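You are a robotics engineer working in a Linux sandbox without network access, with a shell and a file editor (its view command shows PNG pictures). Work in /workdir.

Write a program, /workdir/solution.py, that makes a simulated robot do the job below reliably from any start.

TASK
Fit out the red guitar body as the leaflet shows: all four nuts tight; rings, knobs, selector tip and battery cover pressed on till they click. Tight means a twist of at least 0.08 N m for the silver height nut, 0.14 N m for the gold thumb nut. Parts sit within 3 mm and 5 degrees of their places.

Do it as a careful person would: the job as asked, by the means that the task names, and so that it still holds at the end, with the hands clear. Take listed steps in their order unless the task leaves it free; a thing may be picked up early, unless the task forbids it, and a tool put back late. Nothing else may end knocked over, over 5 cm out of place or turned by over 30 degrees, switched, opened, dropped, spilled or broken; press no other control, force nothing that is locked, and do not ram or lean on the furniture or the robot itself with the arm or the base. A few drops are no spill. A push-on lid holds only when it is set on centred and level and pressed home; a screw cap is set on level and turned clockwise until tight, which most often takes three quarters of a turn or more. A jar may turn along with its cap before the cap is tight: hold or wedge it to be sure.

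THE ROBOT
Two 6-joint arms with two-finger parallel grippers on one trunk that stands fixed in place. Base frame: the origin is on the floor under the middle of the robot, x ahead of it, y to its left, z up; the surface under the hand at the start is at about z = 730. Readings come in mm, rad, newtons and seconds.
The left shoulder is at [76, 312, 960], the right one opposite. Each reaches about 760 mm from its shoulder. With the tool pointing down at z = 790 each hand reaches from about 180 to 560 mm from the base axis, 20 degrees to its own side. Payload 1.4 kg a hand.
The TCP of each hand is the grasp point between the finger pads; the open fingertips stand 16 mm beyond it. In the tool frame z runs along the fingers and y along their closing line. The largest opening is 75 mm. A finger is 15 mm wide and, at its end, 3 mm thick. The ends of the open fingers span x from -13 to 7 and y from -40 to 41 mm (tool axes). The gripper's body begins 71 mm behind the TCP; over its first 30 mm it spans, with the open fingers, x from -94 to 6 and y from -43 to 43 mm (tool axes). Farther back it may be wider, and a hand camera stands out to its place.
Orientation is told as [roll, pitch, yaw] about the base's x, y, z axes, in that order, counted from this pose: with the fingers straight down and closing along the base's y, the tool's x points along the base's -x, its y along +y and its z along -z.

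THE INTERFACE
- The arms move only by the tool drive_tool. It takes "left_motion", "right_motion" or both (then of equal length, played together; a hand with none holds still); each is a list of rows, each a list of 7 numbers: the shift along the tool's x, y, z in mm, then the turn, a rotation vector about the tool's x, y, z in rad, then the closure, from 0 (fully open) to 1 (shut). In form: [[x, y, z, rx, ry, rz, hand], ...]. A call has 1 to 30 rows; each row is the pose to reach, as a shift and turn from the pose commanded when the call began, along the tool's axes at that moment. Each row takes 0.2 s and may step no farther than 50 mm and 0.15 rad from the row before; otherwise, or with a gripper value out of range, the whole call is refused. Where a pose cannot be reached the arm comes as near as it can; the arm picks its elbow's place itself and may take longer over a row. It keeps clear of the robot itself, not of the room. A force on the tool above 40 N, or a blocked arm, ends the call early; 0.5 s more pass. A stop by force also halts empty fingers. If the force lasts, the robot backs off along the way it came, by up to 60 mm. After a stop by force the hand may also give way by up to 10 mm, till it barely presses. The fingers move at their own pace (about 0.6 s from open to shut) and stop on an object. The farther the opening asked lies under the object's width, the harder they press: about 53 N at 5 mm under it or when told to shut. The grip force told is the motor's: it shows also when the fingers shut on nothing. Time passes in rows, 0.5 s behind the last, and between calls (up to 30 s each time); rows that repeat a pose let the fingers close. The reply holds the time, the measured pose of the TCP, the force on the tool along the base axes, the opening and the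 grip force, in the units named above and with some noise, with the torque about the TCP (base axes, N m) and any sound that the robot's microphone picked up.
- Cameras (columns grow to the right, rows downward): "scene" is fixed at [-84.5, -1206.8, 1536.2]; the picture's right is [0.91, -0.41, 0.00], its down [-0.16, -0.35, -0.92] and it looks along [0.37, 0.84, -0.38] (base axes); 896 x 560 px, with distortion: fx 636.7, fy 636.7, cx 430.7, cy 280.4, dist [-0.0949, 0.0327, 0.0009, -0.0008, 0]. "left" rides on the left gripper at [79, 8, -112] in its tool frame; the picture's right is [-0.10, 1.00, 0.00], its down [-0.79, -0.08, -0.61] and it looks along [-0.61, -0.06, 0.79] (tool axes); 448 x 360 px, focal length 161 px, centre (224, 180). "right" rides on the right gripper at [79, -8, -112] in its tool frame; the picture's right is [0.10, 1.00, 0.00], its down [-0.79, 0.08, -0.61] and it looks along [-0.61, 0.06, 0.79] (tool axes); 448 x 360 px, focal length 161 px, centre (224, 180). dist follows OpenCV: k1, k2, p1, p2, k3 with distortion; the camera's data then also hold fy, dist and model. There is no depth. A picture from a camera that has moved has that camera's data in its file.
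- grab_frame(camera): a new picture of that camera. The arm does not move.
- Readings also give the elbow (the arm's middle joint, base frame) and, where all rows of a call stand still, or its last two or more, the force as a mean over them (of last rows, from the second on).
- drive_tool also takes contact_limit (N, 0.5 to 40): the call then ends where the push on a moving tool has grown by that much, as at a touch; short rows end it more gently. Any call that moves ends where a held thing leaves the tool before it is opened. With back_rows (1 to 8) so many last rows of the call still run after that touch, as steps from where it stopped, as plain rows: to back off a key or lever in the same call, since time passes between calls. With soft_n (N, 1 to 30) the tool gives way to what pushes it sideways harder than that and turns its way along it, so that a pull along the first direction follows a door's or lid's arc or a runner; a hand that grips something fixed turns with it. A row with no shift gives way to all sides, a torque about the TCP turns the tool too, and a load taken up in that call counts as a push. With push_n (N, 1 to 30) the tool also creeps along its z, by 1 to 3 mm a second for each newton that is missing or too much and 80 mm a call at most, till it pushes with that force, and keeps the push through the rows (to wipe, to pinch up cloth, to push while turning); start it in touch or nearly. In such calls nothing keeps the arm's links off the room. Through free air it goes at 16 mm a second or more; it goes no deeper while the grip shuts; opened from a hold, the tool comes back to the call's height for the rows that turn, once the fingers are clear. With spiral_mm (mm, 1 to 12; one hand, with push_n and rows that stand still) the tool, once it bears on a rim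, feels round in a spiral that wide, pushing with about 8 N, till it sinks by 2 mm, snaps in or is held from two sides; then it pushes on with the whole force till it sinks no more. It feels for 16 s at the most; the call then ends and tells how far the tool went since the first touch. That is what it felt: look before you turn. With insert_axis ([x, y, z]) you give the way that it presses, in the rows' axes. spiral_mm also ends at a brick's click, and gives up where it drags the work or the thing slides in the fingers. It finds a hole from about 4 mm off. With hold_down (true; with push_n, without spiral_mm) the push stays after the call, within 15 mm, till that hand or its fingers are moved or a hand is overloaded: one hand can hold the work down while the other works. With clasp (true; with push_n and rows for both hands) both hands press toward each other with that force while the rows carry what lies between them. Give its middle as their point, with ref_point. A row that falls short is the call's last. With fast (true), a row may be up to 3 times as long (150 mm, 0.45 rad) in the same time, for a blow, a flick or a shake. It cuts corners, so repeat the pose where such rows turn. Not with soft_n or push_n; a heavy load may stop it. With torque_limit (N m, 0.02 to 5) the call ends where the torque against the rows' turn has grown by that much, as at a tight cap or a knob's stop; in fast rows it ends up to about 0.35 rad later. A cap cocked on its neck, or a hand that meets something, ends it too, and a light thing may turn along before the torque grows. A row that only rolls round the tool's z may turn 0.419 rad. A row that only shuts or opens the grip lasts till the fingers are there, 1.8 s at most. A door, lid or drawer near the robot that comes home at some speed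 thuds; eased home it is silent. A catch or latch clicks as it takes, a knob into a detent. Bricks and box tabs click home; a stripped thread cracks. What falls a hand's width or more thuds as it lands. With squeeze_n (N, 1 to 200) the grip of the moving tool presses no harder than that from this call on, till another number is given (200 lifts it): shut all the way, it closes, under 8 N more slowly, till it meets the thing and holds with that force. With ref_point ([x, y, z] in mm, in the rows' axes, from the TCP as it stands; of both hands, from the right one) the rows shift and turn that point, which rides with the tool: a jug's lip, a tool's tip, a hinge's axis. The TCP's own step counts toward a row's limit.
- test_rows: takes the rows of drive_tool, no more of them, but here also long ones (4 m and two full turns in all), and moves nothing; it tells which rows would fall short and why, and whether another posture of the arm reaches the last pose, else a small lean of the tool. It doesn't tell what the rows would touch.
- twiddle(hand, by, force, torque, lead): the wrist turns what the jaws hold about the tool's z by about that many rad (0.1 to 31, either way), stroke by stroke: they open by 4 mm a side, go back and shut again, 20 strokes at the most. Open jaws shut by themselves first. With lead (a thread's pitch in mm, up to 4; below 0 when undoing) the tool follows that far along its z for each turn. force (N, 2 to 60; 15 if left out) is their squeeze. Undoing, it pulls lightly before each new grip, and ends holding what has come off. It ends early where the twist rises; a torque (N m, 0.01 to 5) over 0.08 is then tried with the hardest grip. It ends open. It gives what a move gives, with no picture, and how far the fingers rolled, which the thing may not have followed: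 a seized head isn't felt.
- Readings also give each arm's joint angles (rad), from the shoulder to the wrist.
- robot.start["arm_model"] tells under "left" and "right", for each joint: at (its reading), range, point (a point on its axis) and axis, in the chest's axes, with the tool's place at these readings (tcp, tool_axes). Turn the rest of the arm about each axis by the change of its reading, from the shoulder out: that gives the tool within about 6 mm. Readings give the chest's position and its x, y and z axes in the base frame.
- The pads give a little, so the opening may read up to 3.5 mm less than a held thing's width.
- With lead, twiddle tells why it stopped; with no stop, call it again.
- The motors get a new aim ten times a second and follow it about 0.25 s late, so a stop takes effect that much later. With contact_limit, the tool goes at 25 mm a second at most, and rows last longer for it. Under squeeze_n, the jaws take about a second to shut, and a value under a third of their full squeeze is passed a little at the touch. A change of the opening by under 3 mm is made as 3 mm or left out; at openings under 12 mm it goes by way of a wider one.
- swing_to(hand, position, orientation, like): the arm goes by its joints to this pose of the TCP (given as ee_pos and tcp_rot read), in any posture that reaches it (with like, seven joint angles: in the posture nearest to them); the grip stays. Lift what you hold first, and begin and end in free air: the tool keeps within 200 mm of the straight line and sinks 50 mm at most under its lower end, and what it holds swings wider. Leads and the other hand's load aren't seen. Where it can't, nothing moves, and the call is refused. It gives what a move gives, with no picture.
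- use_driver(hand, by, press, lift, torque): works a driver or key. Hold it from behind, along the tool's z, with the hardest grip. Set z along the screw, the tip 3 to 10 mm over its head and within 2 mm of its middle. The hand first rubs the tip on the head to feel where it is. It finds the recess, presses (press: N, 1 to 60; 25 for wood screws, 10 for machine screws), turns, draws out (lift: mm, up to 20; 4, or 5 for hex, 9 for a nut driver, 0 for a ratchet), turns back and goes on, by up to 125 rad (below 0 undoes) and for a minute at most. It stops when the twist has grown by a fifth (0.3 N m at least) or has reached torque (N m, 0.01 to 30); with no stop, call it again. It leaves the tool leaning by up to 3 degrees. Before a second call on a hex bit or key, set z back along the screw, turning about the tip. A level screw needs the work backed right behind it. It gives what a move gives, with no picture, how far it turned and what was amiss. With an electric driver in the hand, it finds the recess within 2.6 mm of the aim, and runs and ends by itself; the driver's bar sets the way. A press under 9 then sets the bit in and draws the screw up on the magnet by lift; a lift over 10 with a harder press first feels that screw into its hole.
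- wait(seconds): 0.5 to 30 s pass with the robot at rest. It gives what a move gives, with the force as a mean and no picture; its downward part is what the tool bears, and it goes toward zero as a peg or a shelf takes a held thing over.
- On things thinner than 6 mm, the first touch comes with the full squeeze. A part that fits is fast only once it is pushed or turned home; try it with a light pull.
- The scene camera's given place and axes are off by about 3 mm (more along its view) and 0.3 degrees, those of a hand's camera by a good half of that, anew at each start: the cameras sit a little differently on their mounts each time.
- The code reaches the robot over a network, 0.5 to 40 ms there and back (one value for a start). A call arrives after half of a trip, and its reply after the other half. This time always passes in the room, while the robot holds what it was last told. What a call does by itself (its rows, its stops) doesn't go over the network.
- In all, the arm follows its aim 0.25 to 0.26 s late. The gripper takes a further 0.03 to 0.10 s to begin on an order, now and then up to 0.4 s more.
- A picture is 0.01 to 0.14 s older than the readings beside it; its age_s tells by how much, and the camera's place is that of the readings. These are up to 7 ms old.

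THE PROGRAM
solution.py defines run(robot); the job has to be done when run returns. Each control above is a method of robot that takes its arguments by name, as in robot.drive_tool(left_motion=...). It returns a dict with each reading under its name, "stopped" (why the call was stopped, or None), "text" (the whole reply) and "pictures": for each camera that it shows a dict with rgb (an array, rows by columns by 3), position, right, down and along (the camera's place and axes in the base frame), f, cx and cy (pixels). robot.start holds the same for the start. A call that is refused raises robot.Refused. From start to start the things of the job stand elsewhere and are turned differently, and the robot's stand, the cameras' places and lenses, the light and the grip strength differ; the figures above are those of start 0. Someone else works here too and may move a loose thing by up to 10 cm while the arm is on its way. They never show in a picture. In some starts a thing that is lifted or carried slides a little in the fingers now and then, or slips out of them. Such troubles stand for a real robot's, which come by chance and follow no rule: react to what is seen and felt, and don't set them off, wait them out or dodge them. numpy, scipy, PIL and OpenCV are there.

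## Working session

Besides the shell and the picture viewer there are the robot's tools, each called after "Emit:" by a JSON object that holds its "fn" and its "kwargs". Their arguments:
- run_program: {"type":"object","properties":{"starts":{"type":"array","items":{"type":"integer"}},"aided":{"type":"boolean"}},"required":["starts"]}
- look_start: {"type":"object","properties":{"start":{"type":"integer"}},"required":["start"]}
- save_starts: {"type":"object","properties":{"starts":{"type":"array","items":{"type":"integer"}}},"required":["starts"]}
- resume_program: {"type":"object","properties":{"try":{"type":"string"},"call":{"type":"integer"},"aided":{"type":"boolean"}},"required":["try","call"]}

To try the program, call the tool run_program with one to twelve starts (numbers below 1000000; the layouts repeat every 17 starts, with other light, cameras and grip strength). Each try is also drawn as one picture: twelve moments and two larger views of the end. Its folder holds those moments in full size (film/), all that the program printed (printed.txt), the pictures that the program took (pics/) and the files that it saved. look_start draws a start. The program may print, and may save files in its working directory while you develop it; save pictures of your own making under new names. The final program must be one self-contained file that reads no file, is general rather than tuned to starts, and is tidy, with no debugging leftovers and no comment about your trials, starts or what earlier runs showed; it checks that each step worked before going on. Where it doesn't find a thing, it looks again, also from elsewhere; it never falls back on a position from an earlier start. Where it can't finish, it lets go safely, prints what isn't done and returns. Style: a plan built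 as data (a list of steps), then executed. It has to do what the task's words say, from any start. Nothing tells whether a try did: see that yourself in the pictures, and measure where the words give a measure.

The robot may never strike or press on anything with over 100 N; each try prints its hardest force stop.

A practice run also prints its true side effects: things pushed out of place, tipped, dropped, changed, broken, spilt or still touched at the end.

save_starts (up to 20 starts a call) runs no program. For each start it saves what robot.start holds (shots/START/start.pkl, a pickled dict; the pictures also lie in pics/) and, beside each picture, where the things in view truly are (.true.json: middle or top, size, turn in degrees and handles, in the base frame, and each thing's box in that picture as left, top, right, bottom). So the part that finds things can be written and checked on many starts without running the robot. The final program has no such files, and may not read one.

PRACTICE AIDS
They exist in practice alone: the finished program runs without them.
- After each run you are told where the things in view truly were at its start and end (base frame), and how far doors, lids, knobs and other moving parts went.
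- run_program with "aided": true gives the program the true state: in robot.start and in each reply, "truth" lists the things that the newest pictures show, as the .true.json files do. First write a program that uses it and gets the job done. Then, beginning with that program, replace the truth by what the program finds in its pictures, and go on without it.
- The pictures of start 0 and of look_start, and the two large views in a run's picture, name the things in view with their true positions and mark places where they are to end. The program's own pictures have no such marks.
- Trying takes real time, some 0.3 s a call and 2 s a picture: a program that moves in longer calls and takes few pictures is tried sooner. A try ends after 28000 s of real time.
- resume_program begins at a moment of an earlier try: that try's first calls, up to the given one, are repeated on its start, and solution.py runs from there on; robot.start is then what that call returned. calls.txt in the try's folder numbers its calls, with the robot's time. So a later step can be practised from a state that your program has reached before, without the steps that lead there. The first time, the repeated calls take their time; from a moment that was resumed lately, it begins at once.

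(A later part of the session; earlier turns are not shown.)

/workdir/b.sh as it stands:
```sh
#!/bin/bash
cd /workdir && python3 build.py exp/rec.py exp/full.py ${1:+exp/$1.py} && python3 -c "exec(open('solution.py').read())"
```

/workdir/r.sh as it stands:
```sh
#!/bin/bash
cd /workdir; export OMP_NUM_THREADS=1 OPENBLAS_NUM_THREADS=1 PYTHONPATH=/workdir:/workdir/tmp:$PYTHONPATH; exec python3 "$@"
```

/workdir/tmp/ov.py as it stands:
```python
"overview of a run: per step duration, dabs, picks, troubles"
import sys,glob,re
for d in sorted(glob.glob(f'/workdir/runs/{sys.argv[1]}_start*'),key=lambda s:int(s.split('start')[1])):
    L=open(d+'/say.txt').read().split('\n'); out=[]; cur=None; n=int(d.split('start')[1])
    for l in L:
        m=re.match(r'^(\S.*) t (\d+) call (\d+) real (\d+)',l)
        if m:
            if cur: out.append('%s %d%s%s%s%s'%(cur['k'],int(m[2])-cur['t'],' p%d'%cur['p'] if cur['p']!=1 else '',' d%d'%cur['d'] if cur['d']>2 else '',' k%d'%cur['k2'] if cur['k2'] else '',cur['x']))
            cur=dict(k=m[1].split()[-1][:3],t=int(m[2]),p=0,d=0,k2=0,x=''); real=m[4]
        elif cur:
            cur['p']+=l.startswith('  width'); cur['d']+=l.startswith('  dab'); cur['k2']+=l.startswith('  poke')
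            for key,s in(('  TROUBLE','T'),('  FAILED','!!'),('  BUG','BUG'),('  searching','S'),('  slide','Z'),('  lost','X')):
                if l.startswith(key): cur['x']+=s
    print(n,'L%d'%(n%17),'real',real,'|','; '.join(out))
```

```bash
cd /workdir && ./r.sh tmp/smoke.py 2>&1 | tail -5; ./b.sh flip 2>&1 | tail -5; ls -la solution.py; cat exp/flip.py; cat exp/full.py | head -60; wc -l dev/*.py
```

```text
control plate 118 14
battery cover 115 15
selector tip 118 15
knob 105 15
knob 99 15
-rw-r--r-- 1 agent agent 231583 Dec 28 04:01 solution.py
_right = Bench.right_way
def _wrong(self, kind, pose):
    pose = _right(self, kind, pose); x, y = self.hands[0].geometry.body[:2, 3]
    forced = np.hypot(x - 517, y + 8) < 24 or np.hypot(x - 467, y - 42) < 24
    return pose @ OVER if forced and kind.plain and abs(pose[2, 2]) < 0.3 and pose[2, 3] < -34 and not any(np.linalg.norm(T[:3, 3] - pose[:3, 3]) < 45 for T in self.set_down) else pose
Bench.right_way = _wrong
_reject = Bench.reject; SKIPPED = []
def _skip(self, hand, hold):
    x, y = self.hands[0].geometry.body[:2, 3]
    if np.hypot(x - 467, y - 42) < 24 and not SKIPPED: SKIPPED.append(1); say('  (felt check skipped)'); return
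    _reject(self, hand, hold)
Bench.reject = _skip
CAP = 4200; T0 = time.time(); real_run = run; BENCH = []
_init = Bench.__init__
def _new(self, robot): _init(self, robot); BENCH.append(self)
Bench.__init__ = _new
NAMES = {'black guitar pickup': BLACK_PICKUP, 'silver guitar pickup': SILVER_PICKUP, 'silver guitar bridge': BRIDGE, 'gold tailpiece': TAILPIECE, 'silver control plate': PLATE, 'pickup selector': SELECTOR, 'blue preamp battery': BATTERY, 'cream pickup ring': RING, 'silver height nut': HEIGHT_NUT, 'gold thumb nut': THUMB_NUT, 'black control knob': KNOB, 'orange selector tip': TIP, 'black battery cover': COVER}
def say(text): open('say.txt', 'a').write(text + '\n'); note(tag='say', text=text)
def extra(text): return ' | '.join(l for l in text.split('\n') if not l.startswith(('left_', 'right_', 'chest', 'head', 't:', 'left joints', 'right joints', 'truth')))[:300]
def reading(hand):
    r = hand.reply; s = hand.side
    return 'z %.1f F %s w %.1f' % (hand.pose[2, 3], r[s + '_ft_force'], hand.width)
def _true(hand, part):
    b = hand.geometry.body; B = frame([1.35, .9, 0]) @ inv(frame([467 + 50 * round((b[0, 3] - 467) / 50), 42 + 50 * round((b[1, 3] - 42) / 50), 778], rot(-np.pi / 2 * Z)))
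    ts = [(apply(B, t['centre']), t) for t in hand.robot.truth or [] if NAMES.get(t['name']) is part.kind]
    return min(ts, key=lambda a: np.linalg.norm(a[0] - part.place)) if ts else (None, None)
def against_truth(hand, part):
    p, t = _true(hand, part)
    return '' if t is None else 'err %s trueT %s' % (part.place - p, t.get('tilt'))
def truth_only(hand, part):
    if not hand.robot.start.get('truth'): return ''
    p, t = _true(hand, part)
    return '' if t is None else 'true %s yaw %s T %s' % (p, t['yaw'], t.get('tilt'))
def known_parts(bench):
    seen = SEEN; dump(None, bench.hands)
    h = bench.hands[0]; keep = h.robot.truth; h.robot.truth = list(seen.values()); out = []
    for p in bench.parts:
        q, t = _true(h, p)
        if t is not None and np.linalg.norm(q - p.place) > 8: out.append('%s off %.0f' % (p.kind.name, np.linalg.norm(q - p.place)))
    h.robot.truth = keep
    return 'body %s known %d %s' % (h.geometry.body[:2, 3], len(bench.parts), out)
def run(robot):
    robot = Rec(robot)
    try: real_run(robot)
    except Exception: say(traceback.format_exc()); print('CRASH')
    except TimeUp: say('TIME UP'); print('TIME UP')
    say('end t %.0f call %d real %.0f cpu %.0f' % (robot.t, robot.n, time.time() - T0, time.process_time()))
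    dump(robot, BENCH[0].hands)
def last_stroke():
    e = [e for e in LOG if e['call'] == 'drive_tool'][-1]; r = e['reply']; side = 'left' if 'left_motion' in e['args'] else 'right'
    return 'Tz %s F %s' % (r[side + '_wrist_torque'][2], r[side + '_ft_force'])
def last_stop():
    for e in list(LOG)[::-1][:14]:
        if e['call'] == 'drive_tool' and (e['reply']['stopped'] or 'out of reach' in e['reply']['text']): return extra(e['reply']['text'])
    return ''
FAILED, BUGS = [], []
_do_step = do_step
def do_step(bench, step):
    robot = bench.hands[0].robot
    say(f"{step.kind.name} t {robot.t:.0f} call {robot.n} real {time.time() - T0:.0f} cpu {time.process_time():.0f}"); dump(robot, bench.hands)
    if step.on in FAILED: return
    try: return _do_step(bench, step)
    except Trouble as error: say(f'  FAILED {error}'); print('FAILED', step.kind.name)
    except Exception:
        say('  BUG ' + traceback.format_exc()[-700:]); print('BUG', step.kind.name); BUGS.append(1)
        if len(BUGS) > 1: raise
        with contextlib.suppress(Trouble): bench.recover()
    FAILED.append(step.kind)
   243 dev/10_geom.py
   162 dev/20_shapes.py
   204 dev/25_kinds.py
   148 dev/30_fit.py
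   194 dev/40_arm.py
   281 dev/45_hand.py
    73 dev/50_body.py
   246 dev/55_plan.py
   214 dev/60_see.py
   591 dev/70_act.py
    81 dev/80_job.py
   832 dev/95_weights.py
    28 dev/base0.py
    73 dev/base1.py
    25 dev/kin0.py
  3395 total
```

Emit:
{"fn": "run_program", "kwargs": {"starts": [137,138,139,140,143,144,145,146,149,150,151,152], "aided": true}}

```text
start 137: the program ran to its end; ended at 3835 s after 1672 calls; force stops 0; side effects: none; picture: runs/031_start137/film.png
truly, at the start (base frame, mm): black guitar pickup middle [387.0, 88.0, 755.0], turned -69.0 degrees; silver guitar pickup middle [536.0, 245.0, 755.0], turned -90.0 degrees; silver guitar bridge middle [472.0, 364.0, 747.0], turned -13.0 degrees; gold tailpiece middle [467.0, 236.0, 748.0], turned -173.0 degrees; silver control plate middle [650.0, -394.0, 758.0], turned 47.0 degrees; pickup selector middle [724.0, -306.0, 751.0], turned 132.0 degrees; blue preamp battery middle [564.0, -319.0, 750.0], turned -15.0 degrees; cream pickup ring middle [716.0, 362.0, 743.0], turned 112.0 degrees; cream pickup ring middle [649.0, 245.0, 746.0], turned -90.0 degrees; silver height nut middle [619.0, 326.0, 746.0], turned 2.0 degrees; gold thumb nut middle [371.0, 172.0, 741.0], turned -163.0 degrees; silver height nut middle [371.0, 250.0, 734.0], turned -74.0 degrees; gold thumb nut middle [403.0, 323.0, 748.0], turned -104.0 degrees; black control knob middle [396.0, -443.0, 750.0], turned 161.0 degrees; black control knob middle [400.0, -129.0, 750.0], turned 28.0 degrees; orange selector tip middle [349.0, -351.0, 736.0], turned 113.0 degrees
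truly, at the end (base frame, mm): black guitar pickup middle [567.0, -106.0, 777.0], turned -88.0 degrees; silver guitar pickup middle [566.0, -29.0, 777.0], turned -88.0 degrees; silver guitar bridge middle [566.0, 23.0, 793.0], turned -89.0 degrees; gold tailpiece middle [564.0, 69.0, 787.0], turned -88.0 degrees; silver control plate middle [481.0, 33.0, 780.0], turned 91.0 degrees; pickup selector middle [489.0, -126.0, 783.0], turned 159.0 degrees; blue preamp battery middle [653.0, 33.0, 764.0], turned 90.0 degrees; cream pickup ring middle [568.0, -105.0, 782.0], turned -88.0 degrees; cream pickup ring middle [566.0, -29.0, 782.0], turned -88.0 degrees; silver height nut middle [602.0, 23.0, 784.0], turned -23.0 degrees; gold thumb nut middle [523.0, 68.0, 800.0], turned 36.0 degrees; gold thumb nut middle [605.0, 70.0, 800.0], turned -156.0 degrees; black control knob middle [480.0, 61.0, 793.0], turned -139.0 degrees; orange selector tip middle [489.0, -126.0, 801.0], turned 24.0 degrees; black battery cover middle [653.0, 33.0, 783.0], turned 91.0 degrees
The guitar is fitted out.

start 138: the program ran to its end; ended at 3318 s after 1515 calls; force stops 0; side effects: none; picture: runs/031_start138/film.png
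truly, at the start (base frame, mm): black guitar pickup middle [544.0, 452.0, 755.0], turned 59.0 degrees; silver guitar pickup middle [455.0, 427.0, 755.0], turned -26.0 degrees; silver guitar bridge middle [677.0, 251.0, 747.0], turned -69.0 degrees; gold tailpiece middle [536.0, 272.0, 748.0], turned -90.0 degrees; silver control plate middle [713.0, -279.0, 755.0], turned -177.0 degrees; pickup selector middle [516.0, -334.0, 763.0], turned 160.0 degrees; blue preamp battery middle [371.0, -173.0, 746.0], turned -112.0 degrees; cream pickup ring middle [644.0, 447.0, 746.0], turned -153.0 degrees; cream pickup ring middle [604.0, 339.0, 746.0], turned -103.0 degrees; silver height nut middle [358.0, 433.0, 734.0], turned 29.0 degrees; gold thumb nut middle [368.0, 176.0, 740.0], turned 86.0 degrees; silver height nut middle [453.0, 307.0, 746.0], turned -112.0 degrees; gold thumb nut middle [366.0, 339.0, 740.0], turned -86.0 degrees; black control knob middle [402.0, 113.0, 750.0], turned 131.0 degrees; black control knob middle [547.0, -238.0, 750.0], turned -28.0 degrees; orange selector tip middle [430.0, -205.0, 748.0], turned 58.0 degrees
truly, at the end (base frame, mm): black guitar pickup middle [565.0, -4.0, 777.0], turned 90.0 degrees; silver guitar pickup middle [565.0, 72.0, 777.0], turned -91.0 degrees; silver guitar bridge middle [565.0, 123.0, 793.0], turned -90.0 degrees; gold tailpiece middle [565.0, 170.0, 787.0], turned -90.0 degrees; silver control plate middle [481.0, 139.0, 780.0], turned -90.0 degrees; pickup selector middle [487.0, -23.0, 783.0], turned -179.0 degrees; cream pickup ring middle [565.0, 72.0, 782.0], turned -91.0 degrees; cream pickup ring middle [565.0, -4.0, 782.0], turned -90.0 degrees; silver height nut middle [528.0, 123.0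, 784.0], turned 128.0 degrees; gold thumb nut middle [524.0, 170.0, 800.0], turned 11.0 degrees; silver height nut middle [602.0, 123.0, 784.0], turned -129.0 degrees; gold thumb nut middle [606.0, 170.0, 800.0], turned 10.0 degrees; black control knob middle [481.0, 111.0, 793.0], turned -77.0 degrees; black control knob middle [481.0, 167.0, 793.0], turned 88.0 degrees; orange selector tip middle [487.0, -23.0, 801.0], turned 173.0 degrees; black battery cover middle [653.0, 132.0, 783.0], turned 90.0 degrees
The guitar is fitted out.

start 139: the program ran to its end; ended at 3669 s after 1637 calls; force stops 0; side effects: none; picture: runs/031_start139/film.png
truly, at the start (base frame, mm): black guitar pickup middle [508.0, 421.0, 754.0], turned 25.0 degrees; silver guitar pickup middle [495.0, 287.0, 755.0], turned 169.0 degrees; silver guitar bridge middle [599.0, 220.0, 747.0], turned -90.0 degrees; gold tailpiece middle [332.0, 183.0, 748.0], turned -161.0 degrees; silver control plate middle [680.0, -289.0, 754.0], turned -25.0 degrees; pickup selector middle [554.0, -284.0, 763.0], turned 1.0 degrees; blue preamp battery middle [617.0, -225.0, 750.0], turned -49.0 degrees; cream pickup ring middle [668.0, 384.0, 745.0], turned -115.0 degrees; cream pickup ring middle [599.0, 295.0, 746.0], turned -90.0 degrees; silver height nut middle [383.0, 403.0, 746.0], turned -70.0 degrees; gold thumb nut middle [314.0, 267.0, 740.0], turned -84.0 degrees; silver height nut middle [368.0, 296.0, 746.0], turned 31.0 degrees; gold thumb nut middle [435.0, 240.0, 748.0], turned 96.0 degrees; black control knob middle [499.0, -212.0, 750.0], turned -70.0 degrees; black control knob middle [339.0, -291.0, 750.0], turned -179.0 degrees; orange selector tip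 middle [604.0, -388.0, 748.0], turned -28.0 degrees
truly, at the end (base frame, mm): black guitar pickup middle [516.0, -57.0, 777.0], turned 90.0 degrees; silver guitar pickup middle [517.0, 20.0, 777.0], turned 89.0 degrees; silver guitar bridge middle [518.0, 71.0, 793.0], turned -91.0 degrees; gold tailpiece middle [519.0, 118.0, 787.0], turned -91.0 degrees; silver control plate middle [435.0, 84.0, 780.0], turned -91.0 degrees; pickup selector middle [437.0, -74.0, 783.0], turned 32.0 degrees; blue preamp battery middle [605.0, 79.0, 764.0], turned 89.0 degrees; cream pickup ring middle [518.0, 19.0, 782.0], turned -91.0 degrees; cream pickup ring middle [516.0, -57.0, 782.0], turned -90.0 degrees; silver height nut middle [555.0, 70.0, 784.0], turned -124.0 degrees; gold thumb nut middle [478.0, 118.0, 800.0], turned 152.0 degrees; gold thumb nut middle [560.0, 117.0, 800.0], turned 43.0 degrees; black control knob middle [434.0, 56.0, 793.0], turned 102.0 degrees; black control knob middle [435.0, 112.0, 793.0], turned -140.0 degrees; black battery cover middle [606.0, 78.0, 783.0], turned -90.0 degrees
The guitar is fitted out.

start 140: the program ran to its end; ended at 6019 s after 3225 calls; force stops 0; side effects: none; picture: runs/031_start140/film.png
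truly, at the start (base frame, mm): black guitar pickup middle [531.0, 351.0, 755.0], turned -18.0 degrees; silver guitar pickup middle [536.0, 245.0, 755.0], turned -90.0 degrees; gold tailpiece middle [536.0, 172.0, 748.0], turned -90.0 degrees; silver control plate middle [518.0, -421.0, 758.0], turned 91.0 degrees; pickup selector middle [494.0, -277.0, 763.0], turned 73.0 degrees; blue preamp battery middle [363.0, -38.0, 738.0], turned -81.0 degrees; cream pickup ring middle [630.0, 362.0, 746.0], turned 49.0 degrees; cream pickup ring middle [653.0, 174.0, 746.0], turned -115.0 degrees; silver height nut middle [362.0, 246.0, 734.0], turned 109.0 degrees; gold thumb nut middle [388.0, 72.0, 748.0], turned -131.0 degrees; silver height nut middle [410.0, 248.0, 746.0], turned -166.0 degrees; gold thumb nut middle [403.0, 330.0, 748.0], turned 64.0 degrees; black control knob middle [737.0, -301.0, 740.0], turned -79.0 degrees; black control knob middle [549.0, -260.0, 750.0], turned -167.0 degrees; orange selector tip middle [421.0, -251.0, 748.0], turned 177.0 degrees; black battery cover middle [659.0, -345.0, 751.0], turned 96.0 degrees
truly, at the end (base frame, mm): black guitar pickup middle [564.0, -111.0, 777.0], turned -90.0 degrees; silver guitar pickup middle [564.0, -35.0, 777.0], turned -90.0 degrees; gold tailpiece middle [564.0, 63.0, 787.0], turned -90.0 degrees; silver control plate middle [485.0, -476.0, 754.0], turned 73.0 degrees; pickup selector middle [486.0, -130.0, 783.0], turned 89.0 degrees; blue preamp battery middle [652.0, 25.0, 764.0], turned -91.0 degrees; cream pickup ring middle [565.0, -36.0, 782.0], turned 90.0 degrees; cream pickup ring middle [565.0, -112.0, 782.0], turned -90.0 degrees; silver height nut middle [527.0, 15.0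, 784.0], turned -37.0 degrees; gold thumb nut middle [605.0, 63.0, 800.0], turned -160.0 degrees; silver height nut middle [601.0, 16.0, 784.0], turned 176.0 degrees; gold thumb nut middle [523.0, 62.0, 800.0], turned 134.0 degrees; black control knob middle [737.0, -301.0, 740.0], turned -79.0 degrees; black control knob middle [548.0, -263.0, 750.0], turned -167.0 degrees; orange selector tip middle [486.0, -130.0, 801.0], turned -139.0 degrees; black battery cover middle [652.0, 25.0, 783.0], turned 90.0 degrees
FAILED bridge
FAILED control plate
The guitar is fitted out.

start 143: the program ran to its end; ended at 4369 s after 2006 calls; force stops 1, the hardest at 40 N; side effects: none; picture: runs/031_start143/film.png
truly, at the start (base frame, mm): black guitar pickup middle [554.0, 408.0, 755.0], turned -173.0 degrees; silver guitar pickup middle [462.0, 446.0, 749.0], turned 90.0 degrees; silver guitar bridge middle [411.0, 151.0, 747.0], turned 175.0 degrees; gold tailpiece middle [371.0, 245.0, 736.0], turned 0.0 degrees; silver control plate middle [483.0, -438.0, 754.0], turned 42.0 degrees; pickup selector middle [584.0, -324.0, 763.0], turned -161.0 degrees; blue preamp battery middle [421.0, -239.0, 750.0], turned 176.0 degrees; cream pickup ring middle [630.0, 412.0, 746.0], turned -159.0 degrees; cream pickup ring middle [701.0, 289.0, 747.0], turned 75.0 degrees; silver height nut middle [677.0, 202.0, 746.0], turned 153.0 degrees; gold thumb nut middle [588.0, 220.0, 748.0], turned -108.0 degrees; silver height nut middle [420.0, 304.0, 746.0], turned -147.0 degrees; gold thumb nut middle [366.0, 337.0, 740.0], turned -81.0 degrees; black control knob middle [722.0, -257.0, 740.0], turned -104.0 degrees; black control knob middle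 [534.0, -345.0, 750.0], turned 89.0 degrees; orange selector tip middle [406.0, -184.0, 748.0], turned 63.0 degrees
truly, at the end (base frame, mm): black guitar pickup middle [566.0, -56.0, 777.0], turned 89.0 degrees; silver guitar pickup middle [567.0, 19.0, 777.0], turned -91.0 degrees; silver guitar bridge middle [568.0, 70.0, 793.0], turned -91.0 degrees; gold tailpiece middle [569.0, 118.0, 787.0], turned 89.0 degrees; silver control plate middle [485.0, 87.0, 780.0], turned 89.0 degrees; pickup selector middle [487.0, -74.0, 783.0], turned -126.0 degrees; cream pickup ring middle [566.0, -57.0, 782.0], turned -91.0 degrees; cream pickup ring middle [567.0, 19.0, 782.0], turned 88.0 degrees; silver height nut middle [531.0, 71.0, 784.0], turned 129.0 degrees; gold thumb nut middle [610.0, 116.0, 800.0], turned -150.0 degrees; silver height nut middle [605.0, 69.0, 784.0], turned 178.0 degrees; gold thumb nut middle [528.0, 118.0, 800.0], turned -148.0 degrees; black control knob middle [485.0, 59.0, 793.0], turned -161.0 degrees; black control knob middle [486.0, 115.0, 793.0], turned -37.0 degrees; orange selector tip middle [487.0, -74.0, 801.0], turned 169.0 degrees; black battery cover middle [656.0, 77.0, 783.0], turned -91.0 degrees
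The guitar is fitted out.

start 144: the program ran to its end; ended at 5320 s after 2696 calls; force stops 0; side effects: none; picture: runs/031_start144/film.png
truly, at the start (base frame, mm): black guitar pickup middle [520.0, 480.0, 751.0], turned 122.0 degrees; silver guitar pickup middle [536.0, 345.0, 755.0], turned -90.0 degrees; silver guitar bridge middle [649.0, 270.0, 747.0], turned -90.0 degrees; gold tailpiece middle [441.0, 244.0, 748.0], turned -86.0 degrees; silver control plate middle [687.0, -295.0, 758.0], turned -122.0 degrees; pickup selector middle [399.0, -171.0, 763.0], turned -154.0 degrees; blue preamp battery middle [394.0, -302.0, 750.0], turned -24.0 degrees; cream pickup ring middle [682.0, 462.0, 746.0], turned -57.0 degrees; cream pickup ring middle [436.0, 399.0, 746.0], turned -8.0 degrees; silver height nut middle [441.0, 285.0, 746.0], turned -158.0 degrees; gold thumb nut middle [369.0, 331.0, 736.0], turned 30.0 degrees; silver height nut middle [374.0, 443.0, 740.0], turned 30.0 degrees; gold thumb nut middle [362.0, 214.0, 736.0], turned 178.0 degrees; black control knob middle [469.0, -355.0, 750.0], turned 3.0 degrees; black control knob middle [730.0, -198.0, 738.0], turned -89.0 degrees; orange selector tip middle [568.0, -284.0, 748.0], turned 152.0 degrees
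truly, at the end (base frame, mm): black guitar pickup middle [565.0, -8.0, 777.0], turned 89.0 degrees; silver guitar pickup middle [567.0, 68.0, 777.0], turned -91.0 degrees; silver guitar bridge middle [569.0, 120.0, 795.0], turned -91.0 degrees; gold tailpiece middle [569.0, 166.0, 787.0], turned -92.0 degrees; silver control plate middle [485.0, 137.0, 780.0], turned -91.0 degrees; pickup selector middle [487.0, -25.0, 783.0], turned -144.0 degrees; cream pickup ring middle [567.0, 68.0, 782.0], turned -91.0 degrees; cream pickup ring middle [566.0, -8.0, 782.0], turned 90.0 degrees; silver height nut middle [605.0, 118.0, 784.0], turned -176.0 degrees; gold thumb nut middle [532.0, 119.0, 786.0], turned -113.0 degrees; silver height nut middle [437.0, 349.0, 746.0], turned -49.0 degrees; gold thumb nut middle [610.0, 165.0, 800.0], turned 150.0 degrees; black control knob middle [485.0, 165.0, 793.0], turned 124.0 degrees; black control knob middle [484.0, 109.0, 793.0], turned 152.0 degrees; black battery cover middle [656.0, 126.0, 783.0], turned -92.0 degrees
FAILED height nut
FAILED thumb nut
The guitar is fitted out.

start 145: the program ran to its end; ended at 4276 s after 1951 calls; force stops 0; side effects: none; picture: runs/031_start145/film.png
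truly, at the start (base frame, mm): black guitar pickup middle [436.0, 425.0, 755.0], turned -90.0 degrees; silver guitar pickup middle [439.0, 356.0, 755.0], turned -123.0 degrees; silver guitar bridge middle [505.0, 451.0, 747.0], turned -16.0 degrees; gold tailpiece middle [295.0, 455.0, 748.0], turned 21.0 degrees; silver control plate middle [615.0, -261.0, 754.0], turned 120.0 degrees; pickup selector middle [579.0, -341.0, 763.0], turned 171.0 degrees; blue preamp battery middle [455.0, -304.0, 750.0], turned 83.0 degrees; cream pickup ring middle [629.0, 475.0, 742.0], turned -103.0 degrees; cream pickup ring middle [604.0, 371.0, 747.0], turned -128.0 degrees; silver height nut middle [282.0, 169.0, 746.0], turned -36.0 degrees; gold thumb nut middle [263.0, 77.0, 740.0], turned -82.0 degrees; silver height nut middle [435.0, 273.0, 746.0], turned -15.0 degrees; black control knob middle [337.0, -161.0, 750.0], turned 9.0 degrees; black control knob middle [492.0, -206.0, 750.0], turned 88.0 degrees; orange selector tip middle [455.0, -225.0, 748.0], turned 124.0 degrees; black battery cover middle [405.0, -381.0, 748.0], turned 8.0 degrees
truly, at the end (base frame, mm): black guitar pickup middle [465.0, -3.0, 777.0], turned -91.0 degrees; silver guitar pickup middle [467.0, 73.0, 777.0], turned -91.0 degrees; silver guitar bridge middle [467.0, 124.0, 793.0], turned -90.0 degrees; gold tailpiece middle [467.0, 171.0, 787.0], turned 89.0 degrees; silver control plate middle [383.0, 141.0, 780.0], turned -91.0 degrees; pickup selector middle [387.0, -21.0, 783.0], turned -147.0 degrees; cream pickup ring middle [467.0, 73.0, 782.0], turned -91.0 degrees; cream pickup ring middle [466.0, -3.0, 782.0], turned -91.0 degrees; silver height nut middle [504.0,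 123.0, 784.0], turned 120.0 degrees; gold thumb nut middle [427.0, 171.0, 800.0], turned 73.0 degrees; silver height nut middle [430.0, 124.0, 784.0], turned 166.0 degrees; gold thumb nut middle [509.0, 170.0, 800.0], turned 46.0 degrees; black control knob middle [383.0, 113.0, 793.0], turned -98.0 degrees; black control knob middle [384.0, 169.0, 793.0], turned -158.0 degrees; orange selector tip middle [387.0, -21.0, 801.0], turned 160.0 degrees; black battery cover middle [555.0, 132.0, 783.0], turned 90.0 degrees
The guitar is fitted out.

start 146: the program ran to its end; ended at 3707 s after 1630 calls; force stops 0; side effects: none; picture: runs/031_start146/film.png
truly, at the start (base frame, mm): black guitar pickup middle [559.0, 250.0, 755.0], turned -2.0 degrees; silver guitar pickup middle [522.0, 180.0, 755.0], turned 87.0 degrees; silver guitar bridge middle [658.0, 129.0, 747.0], turned 89.0 degrees; gold tailpiece middle [389.0, 155.0, 748.0], turned -25.0 degrees; silver control plate middle [543.0, -543.0, 754.0], turned -148.0 degrees; pickup selector middle [444.0, -473.0, 763.0], turned -42.0 degrees; blue preamp battery middle [390.0, -342.0, 750.0], turned -14.0 degrees; cream pickup ring middle [700.0, 330.0, 742.0], turned -11.0 degrees; cream pickup ring middle [649.0, 195.0, 746.0], turned -90.0 degrees; silver height nut middle [563.0, 111.0, 746.0], turned -86.0 degrees; gold thumb nut middle [383.0, 274.0, 748.0], turned -19.0 degrees; gold thumb nut middle [407.0, 65.0, 748.0], turned -10.0 degrees; black control knob middle [705.0, -367.0, 750.0], turned -32.0 degrees; black control knob middle [567.0, -423.0, 750.0], turned 134.0 degrees; orange selector tip middle [402.0, -236.0, 748.0], turned 68.0 degrees; black battery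 cover middle [653.0, -530.0, 748.0], turned -180.0 degrees
truly, at the end (base frame, mm): black guitar pickup middle [565.0, -160.0, 777.0], turned -91.0 degrees; silver guitar pickup middle [567.0, -83.0, 777.0], turned 88.0 degrees; silver guitar bridge middle [568.0, -32.0, 793.0], turned 89.0 degrees; gold tailpiece middle [569.0, 15.0, 787.0], turned -92.0 degrees; silver control plate middle [484.0, -17.0, 780.0], turned -91.0 degrees; pickup selector middle [486.0, -175.0, 783.0], turned 12.0 degrees; blue preamp battery middle [655.0, -26.0, 764.0], turned -92.0 degrees; cream pickup ring middle [567.0, -83.0, 782.0], turned -93.0 degrees; cream pickup ring middle [565.0, -159.0, 782.0], turned -91.0 degrees; gold thumb nut middle [528.0, 15.0, 800.0], turned -105.0 degrees; gold thumb nut middle [610.0, 14.0, 800.0], turned -7.0 degrees; black control knob middle [484.0, -45.0, 793.0], turned 27.0 degrees; black control knob middle [485.0, 11.0, 793.0], turned 179.0 degrees; orange selector tip middle [486.0, -175.0, 801.0], turned 161.0 degrees; black battery cover middle [656.0, -25.0, 783.0], turned 88.0 degrees
The guitar is fitted out.

start 149: the program ran to its end; ended at 3077 s after 1417 calls; force stops 0; side effects: none; picture: runs/031_start149/film.png
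truly, at the start (base frame, mm): black guitar pickup middle [407.0, 455.0, 755.0], turned -27.0 degrees; silver guitar pickup middle [336.0, 297.0, 755.0], turned -154.0 degrees; silver guitar bridge middle [549.0, 270.0, 747.0], turned -90.0 degrees; gold tailpiece middle [477.0, 319.0, 748.0], turned 2.0 degrees; silver control plate middle [548.0, -211.0, 758.0], turned 33.0 degrees; pickup selector middle [282.0, -68.0, 763.0], turned 88.0 degrees; blue preamp battery middle [500.0, -332.0, 750.0], turned 135.0 degrees; cream pickup ring middle [584.0, 449.0, 746.0], turned -72.0 degrees; cream pickup ring middle [558.0, 325.0, 746.0], turned -91.0 degrees; silver height nut middle [295.0, 385.0, 746.0], turned -59.0 degrees; gold thumb nut middle [292.0, 18.0, 748.0], turned -121.0 degrees; silver height nut middle [265.0, 176.0, 734.0], turned -67.0 degrees; gold thumb nut middle [276.0, 484.0, 736.0], turned -163.0 degrees; black control knob middle [283.0, -227.0, 750.0], turned -116.0 degrees; black control knob middle [340.0, -202.0, 750.0], turned -42.0 degrees; black battery cover middle [421.0, -356.0, 751.0], turned -100.0 degrees
truly, at the end (base frame, mm): black guitar pickup middle [465.0, -2.0, 777.0], turned -90.0 degrees; silver guitar pickup middle [465.0, 73.0, 777.0], turned -90.0 degrees; silver guitar bridge middle [466.0, 124.0, 793.0], turned -90.0 degrees; gold tailpiece middle [466.0, 172.0, 787.0], turned 90.0 degrees; silver control plate middle [382.0, 137.0, 780.0], turned 90.0 degrees; pickup selector middle [387.0, -22.0, 783.0], turned 86.0 degrees; cream pickup ring middle [466.0, 73.0, 782.0], turned -90.0 degrees; cream pickup ring middle [466.0, -3.0, 782.0], turned -90.0 degrees; silver height nut middle [429.0, 124.0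, 784.0], turned -120.0 degrees; gold thumb nut middle [507.0, 171.0, 800.0], turned 30.0 degrees; silver height nut middle [503.0, 124.0, 784.0], turned 158.0 degrees; gold thumb nut middle [425.0, 171.0, 800.0], turned 93.0 degrees; black control knob middle [382.0, 109.0, 793.0], turned -83.0 degrees; black control knob middle [383.0, 165.0, 793.0], turned 0.0 degrees; orange selector tip middle [387.0, -22.0, 801.0], turned 180.0 degrees; black battery cover middle [554.0, 132.0, 783.0], turned 90.0 degrees
The guitar is fitted out.

start 150: the program ran to its end; ended at 3457 s after 1515 calls; force stops 0; side effects: none; picture: runs/031_start150/film.png
truly, at the start (base frame, mm): black guitar pickup middle [396.0, 324.0, 755.0], turned 105.0 degrees; silver guitar pickup middle [490.0, 232.0, 755.0], turned -47.0 degrees; silver guitar bridge middle [287.0, 203.0, 747.0], turned -173.0 degrees; gold tailpiece middle [445.0, 148.0, 748.0], turned 85.0 degrees; silver control plate middle [374.0, -318.0, 758.0], turned -28.0 degrees; pickup selector middle [285.0, -347.0, 763.0], turned 62.0 degrees; blue preamp battery middle [620.0, -443.0, 744.0], turned -89.0 degrees; cream pickup ring middle [496.0, 319.0, 746.0], turned 89.0 degrees; cream pickup ring middle [608.0, 315.0, 746.0], turned 127.0 degrees; silver height nut middle [290.0, 331.0, 746.0], turned 71.0 degrees; gold thumb nut middle [573.0, 161.0, 748.0], turned 176.0 degrees; silver height nut middle [629.0, 208.0, 738.0], turned 29.0 degrees; gold thumb nut middle [270.0, 290.0, 740.0], turned -93.0 degrees; black control knob middle [606.0, -327.0, 750.0], turned 9.0 degrees; black control knob middle [476.0, -273.0, 750.0], turned -167.0 degrees; orange selector tip middle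 [425.0, -444.0, 748.0], turned -117.0 degrees
truly, at the end (base frame, mm): black guitar pickup middle [465.0, -104.0, 777.0], turned 89.0 degrees; silver guitar pickup middle [466.0, -27.0, 777.0], turned -90.0 degrees; silver guitar bridge middle [466.0, 24.0, 793.0], turned -90.0 degrees; gold tailpiece middle [466.0, 71.0, 787.0], turned 89.0 degrees; silver control plate middle [384.0, 37.0, 780.0], turned 88.0 degrees; pickup selector middle [387.0, -122.0, 783.0], turned -110.0 degrees; blue preamp battery middle [554.0, 31.0, 764.0], turned -90.0 degrees; cream pickup ring middle [466.0, -104.0, 782.0], turned -91.0 degrees; cream pickup ring middle [466.0, -28.0, 782.0], turned 90.0 degrees; silver height nut middle [430.0, 24.0, 784.0], turned -117.0 degrees; gold thumb nut middle [508.0, 70.0, 800.0], turned 124.0 degrees; silver height nut middle [504.0, 23.0, 784.0], turned -165.0 degrees; gold thumb nut middle [426.0, 71.0, 800.0], turned -88.0 degrees; black control knob middle [385.0, 65.0, 793.0], turned 67.0 degrees; black control knob middle [383.0, 9.0, 793.0], turned -132.0 degrees; orange selector tip middle [387.0, -122.0, 801.0], turned 30.0 degrees
The guitar is fitted out.

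start 151: the program ran to its end; ended at 2964 s after 1380 calls; force stops 0; side effects: none; picture: runs/031_start151/film.png
truly, at the start (base frame, mm): black guitar pickup middle [413.0, 433.0, 749.0], turned 88.0 degrees; silver guitar pickup middle [511.0, 363.0, 755.0], turned -161.0 degrees; silver guitar bridge middle [559.0, 268.0, 747.0], turned -109.0 degrees; gold tailpiece middle [486.0, 222.0, 748.0], turned -90.0 degrees; silver control plate middle [593.0, -334.0, 758.0], turned 159.0 degrees; pickup selector middle [382.0, -360.0, 763.0], turned 2.0 degrees; blue preamp battery middle [398.0, -233.0, 750.0], turned -2.0 degrees; cream pickup ring middle [656.0, 381.0, 744.0], turned -179.0 degrees; cream pickup ring middle [422.0, 336.0, 746.0], turned 6.0 degrees; silver height nut middle [354.0, 248.0, 746.0], turned 131.0 degrees; gold thumb nut middle [353.0, 330.0, 748.0], turned 56.0 degrees; silver height nut middle [394.0, 254.0, 746.0], turned 175.0 degrees; gold thumb nut middle [352.0, 401.0, 748.0], turned 110.0 degrees; black control knob middle [340.0, -97.0, 750.0], turned -42.0 degrees; black control knob middle [467.0, -299.0, 750.0], turned 119.0 degrees; orange selector tip middle [432.0, -339.0, 748.0], turned 100.0 degrees
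truly, at the end (base frame, mm): black guitar pickup middle [515.0, -53.0, 777.0], turned -90.0 degrees; silver guitar pickup middle [515.0, 24.0, 777.0], turned -90.0 degrees; silver guitar bridge middle [515.0, 75.0, 793.0], turned -90.0 degrees; gold tailpiece middle [516.0, 122.0, 787.0], turned -91.0 degrees; silver control plate middle [432.0, 88.0, 780.0], turned -91.0 degrees; pickup selector middle [436.0, -71.0, 783.0], turned -165.0 degrees; cream pickup ring middle [516.0, 23.0, 782.0], turned 90.0 degrees; cream pickup ring middle [515.0, -53.0, 782.0], turned 90.0 degrees; silver height nut middle [553.0, 74.0, 784.0], turned 116.0 degrees; gold thumb nut middle [475.0, 122.0, 800.0], turned -48.0 degrees; silver height nut middle [479.0, 74.0, 784.0], turned 147.0 degrees; gold thumb nut middle [557.0, 121.0, 800.0], turned -81.0 degrees; black control knob middle [433.0, 116.0, 793.0], turned -13.0 degrees; black control knob middle [432.0, 60.0, 793.0], turned -171.0 degrees; orange selector tip middle [436.0, -71.0, 801.0], turned -57.0 degrees; black battery cover middle [604.0, 83.0, 783.0], turned 90.0 degrees
The guitar is fitted out.

start 152: the program ran to its end; ended at 3072 s after 1397 calls; force stops 1, the hardest at 40 N; side effects: none; picture: runs/031_start152/film.png
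truly, at the start (base frame, mm): black guitar pickup middle [414.0, 262.0, 755.0], turned -58.0 degrees; silver guitar pickup middle [436.0, 195.0, 755.0], turned -90.0 degrees; silver guitar bridge middle [549.0, 120.0, 747.0], turned -90.0 degrees; gold tailpiece middle [436.0, 122.0, 748.0], turned -90.0 degrees; silver control plate middle [506.0, -478.0, 758.0], turned -61.0 degrees; pickup selector middle [411.0, -570.0, 746.0], turned -59.0 degrees; blue preamp battery middle [525.0, -355.0, 750.0], turned 22.0 degrees; cream pickup ring middle [605.0, 330.0, 742.0], turned 78.0 degrees; cream pickup ring middle [598.0, 200.0, 746.0], turned -24.0 degrees; silver height nut middle [280.0, 334.0, 734.0], turned 75.0 degrees; gold thumb nut middle [346.0, 218.0, 748.0], turned -21.0 degrees; silver height nut middle [286.0, 115.0, 746.0], turned -169.0 degrees; gold thumb nut middle [284.0, -79.0, 748.0], turned 118.0 degrees; black control knob middle [425.0, -315.0, 750.0], turned -141.0 degrees; black control knob middle [269.0, -418.0, 738.0], turned 18.0 degrees; orange selector tip middle [469.0, -547.0, 736.0], turned -68.0 degrees
truly, at the end (base frame, mm): black guitar pickup middle [465.0, -154.0, 777.0], turned 90.0 degrees; silver guitar pickup middle [465.0, -78.0, 777.0], turned -90.0 degrees; silver guitar bridge middle [466.0, -26.0, 793.0], turned -89.0 degrees; gold tailpiece middle [465.0, 21.0, 787.0], turned -90.0 degrees; silver control plate middle [381.0, -12.0, 780.0], turned 90.0 degrees; pickup selector middle [387.0, -171.0, 783.0], turned -158.0 degrees; blue preamp battery middle [552.0, -18.0, 764.0], turned 91.0 degrees; cream pickup ring middle [465.0, -78.0, 782.0], turned 90.0 degrees; cream pickup ring middle [465.0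, -154.0, 782.0], turned -90.0 degrees; gold thumb nut middle [506.0, 21.0, 800.0], turned -56.0 degrees; silver height nut middle [428.0, -27.0, 784.0], turned -164.0 degrees; gold thumb nut middle [424.0, 20.0, 800.0], turned 71.0 degrees; black control knob middle [381.0, 16.0, 793.0], turned -87.0 degrees; black control knob middle [381.0, -40.0, 793.0], turned 167.0 degrees; orange selector tip middle [387.0, -171.0, 801.0], turned -128.0 degrees; black battery cover middle [553.0, -17.0, 783.0], turned 90.0 degrees
The guitar is fitted out.
```

```bash
cd /workdir && cp -r dev dev_031 && python3 tmp/ov.py 031 2>&1 | cut -c1-260 | head -150
```

```text
137 L1 real 2403 | nut 619; nut 452; tai 64; bri 77; nut 580 d8; nut 504 p2; pic 68; pic 70; rin 145 p2; rin 499 p2TTT; bat 116 p2; sel 51; pla 93; cov 86; tip 147 p3; kno 62; kno 70
138 L2 real 1947 | nut 522; nut 412; tai 61; bri 50; nut 556 p2; nut 445 p2; pic 66; pic 98; rin 141 p2; rin 60; bat 124 p2; sel 60; pla 119 p2; cov 130 p2; tip 109 p2; kno 120 p2; kno 109 d4
139 L3 real 2114 | nut 437; nut 405; tai 71; bri 63; nut 494; nut 663 p5 d5T; pic 78; pic 139 p2; rin 116 p2; rin 64; bat 146 p2; sel 90; pla 323 p5T; cov 151 p2; tip 111 p2; kno 122 d5; kno 64
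140 L4 real 3137 | nut 678 d8; nut 513T; tai 65; bri 2108 p0SSSSTSSSSSSSTSSSSSSSSSSSTSSSSTSSSST!!; nut 573; nut 491 d3; pic 75; pic 150 p2; rin 70; rin 137 p2; bat 83; sel 54; pla 606 p0ZZZTZZTZZZZTZZZTT!!; cov 172 p2 d3; tip 103 p2; kno 0 p0; kno 10 p0
143 L7 real 2615 | nut 582 d6; nut 437; tai 95Z; bri 65; nut 518; nut 458 p2; pic 129 p2; pic 85; rin 126 p2; rin 69; bat 130 p2; sel 62; pla 185 p2; cov 132 p2; tip 96 p2; kno 323 p3 d11T; kno 743 p2STSSSTS
144 L8 real 3054 | nut 654 p2T; nut 2110 p2TTTTT!!; tai 90 p2TX; bri 62; nut 497; nut 489 p5TTZTZZTZT!!; pic 60; pic 168 p2; rin 140 p2; rin 69; bat 136 p2; sel 65; pla 139 p2; cov 145 p2; tip 97 p2; kno 132 p2; kno 131 p2
145 L9 real 2561 | nut 395; nut 370; tai 54; bri 60; nut 432; nut 1229 p5 d5T; pic 54; pic 64; rin 126 p2; rin 73; bat 134 p2; sel 109 p2T; pla 129 p2; cov 121 p2; tip 113 p2; kno 147 p2; kno 534 p2 d25T
146 L10 real 2202 | nut 627 p2; nut 535 p2; tai 69; bri 48; nut 614; nut 486; pic 72; pic 135 p2; rin 147 p2; rin 128 p2; bat 53; sel 56; pla 150 p2; cov 121 p2; tip 142 p2 d3; kno 116 p2; kno 77
149 L13 real 1781 | nut 399; nut 358; tai 51; bri 39; nut 411; nut 408 p2TX; pic 54; pic 58; rin 105; rin 46; bat 112 p2; sel 53; pla 62; cov 114 p2; tip 484 p3ZZZZTZZZZ; kno 95; kno 95 d3
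150 L14 real 2187 | nut 632 p2 d5; nut 433; tai 69; bri 95 d3; nut 418; nut 500 p3 d3; pic 58; pic 118 p2TX; rin 81; rin 134 p2; bat 270 p3TTX; sel 76; pla 64; cov 78; tip 101 p2; kno 65; kno 132 d5
151 L15 real 1691 | nut 440; nut 409; tai 66; bri 61; nut 465; nut 415; pic 82; pic 146 p3TX; rin 91 p2; rin 54; bat 123 p2; sel 57; pla 67; cov 121 p2; tip 101 p2; kno 73; kno 62
152 L16 real 1786 | nut 495 d5; nut 403; tai 63; bri 74; nut 450 d3; nut 433; pic 69; pic 136 p2; rin 116 p2; rin 113 p2; bat 48; sel 99 p2; pla 113 d4; cov 68; tip 127 p3; kno 69; kno 62
```

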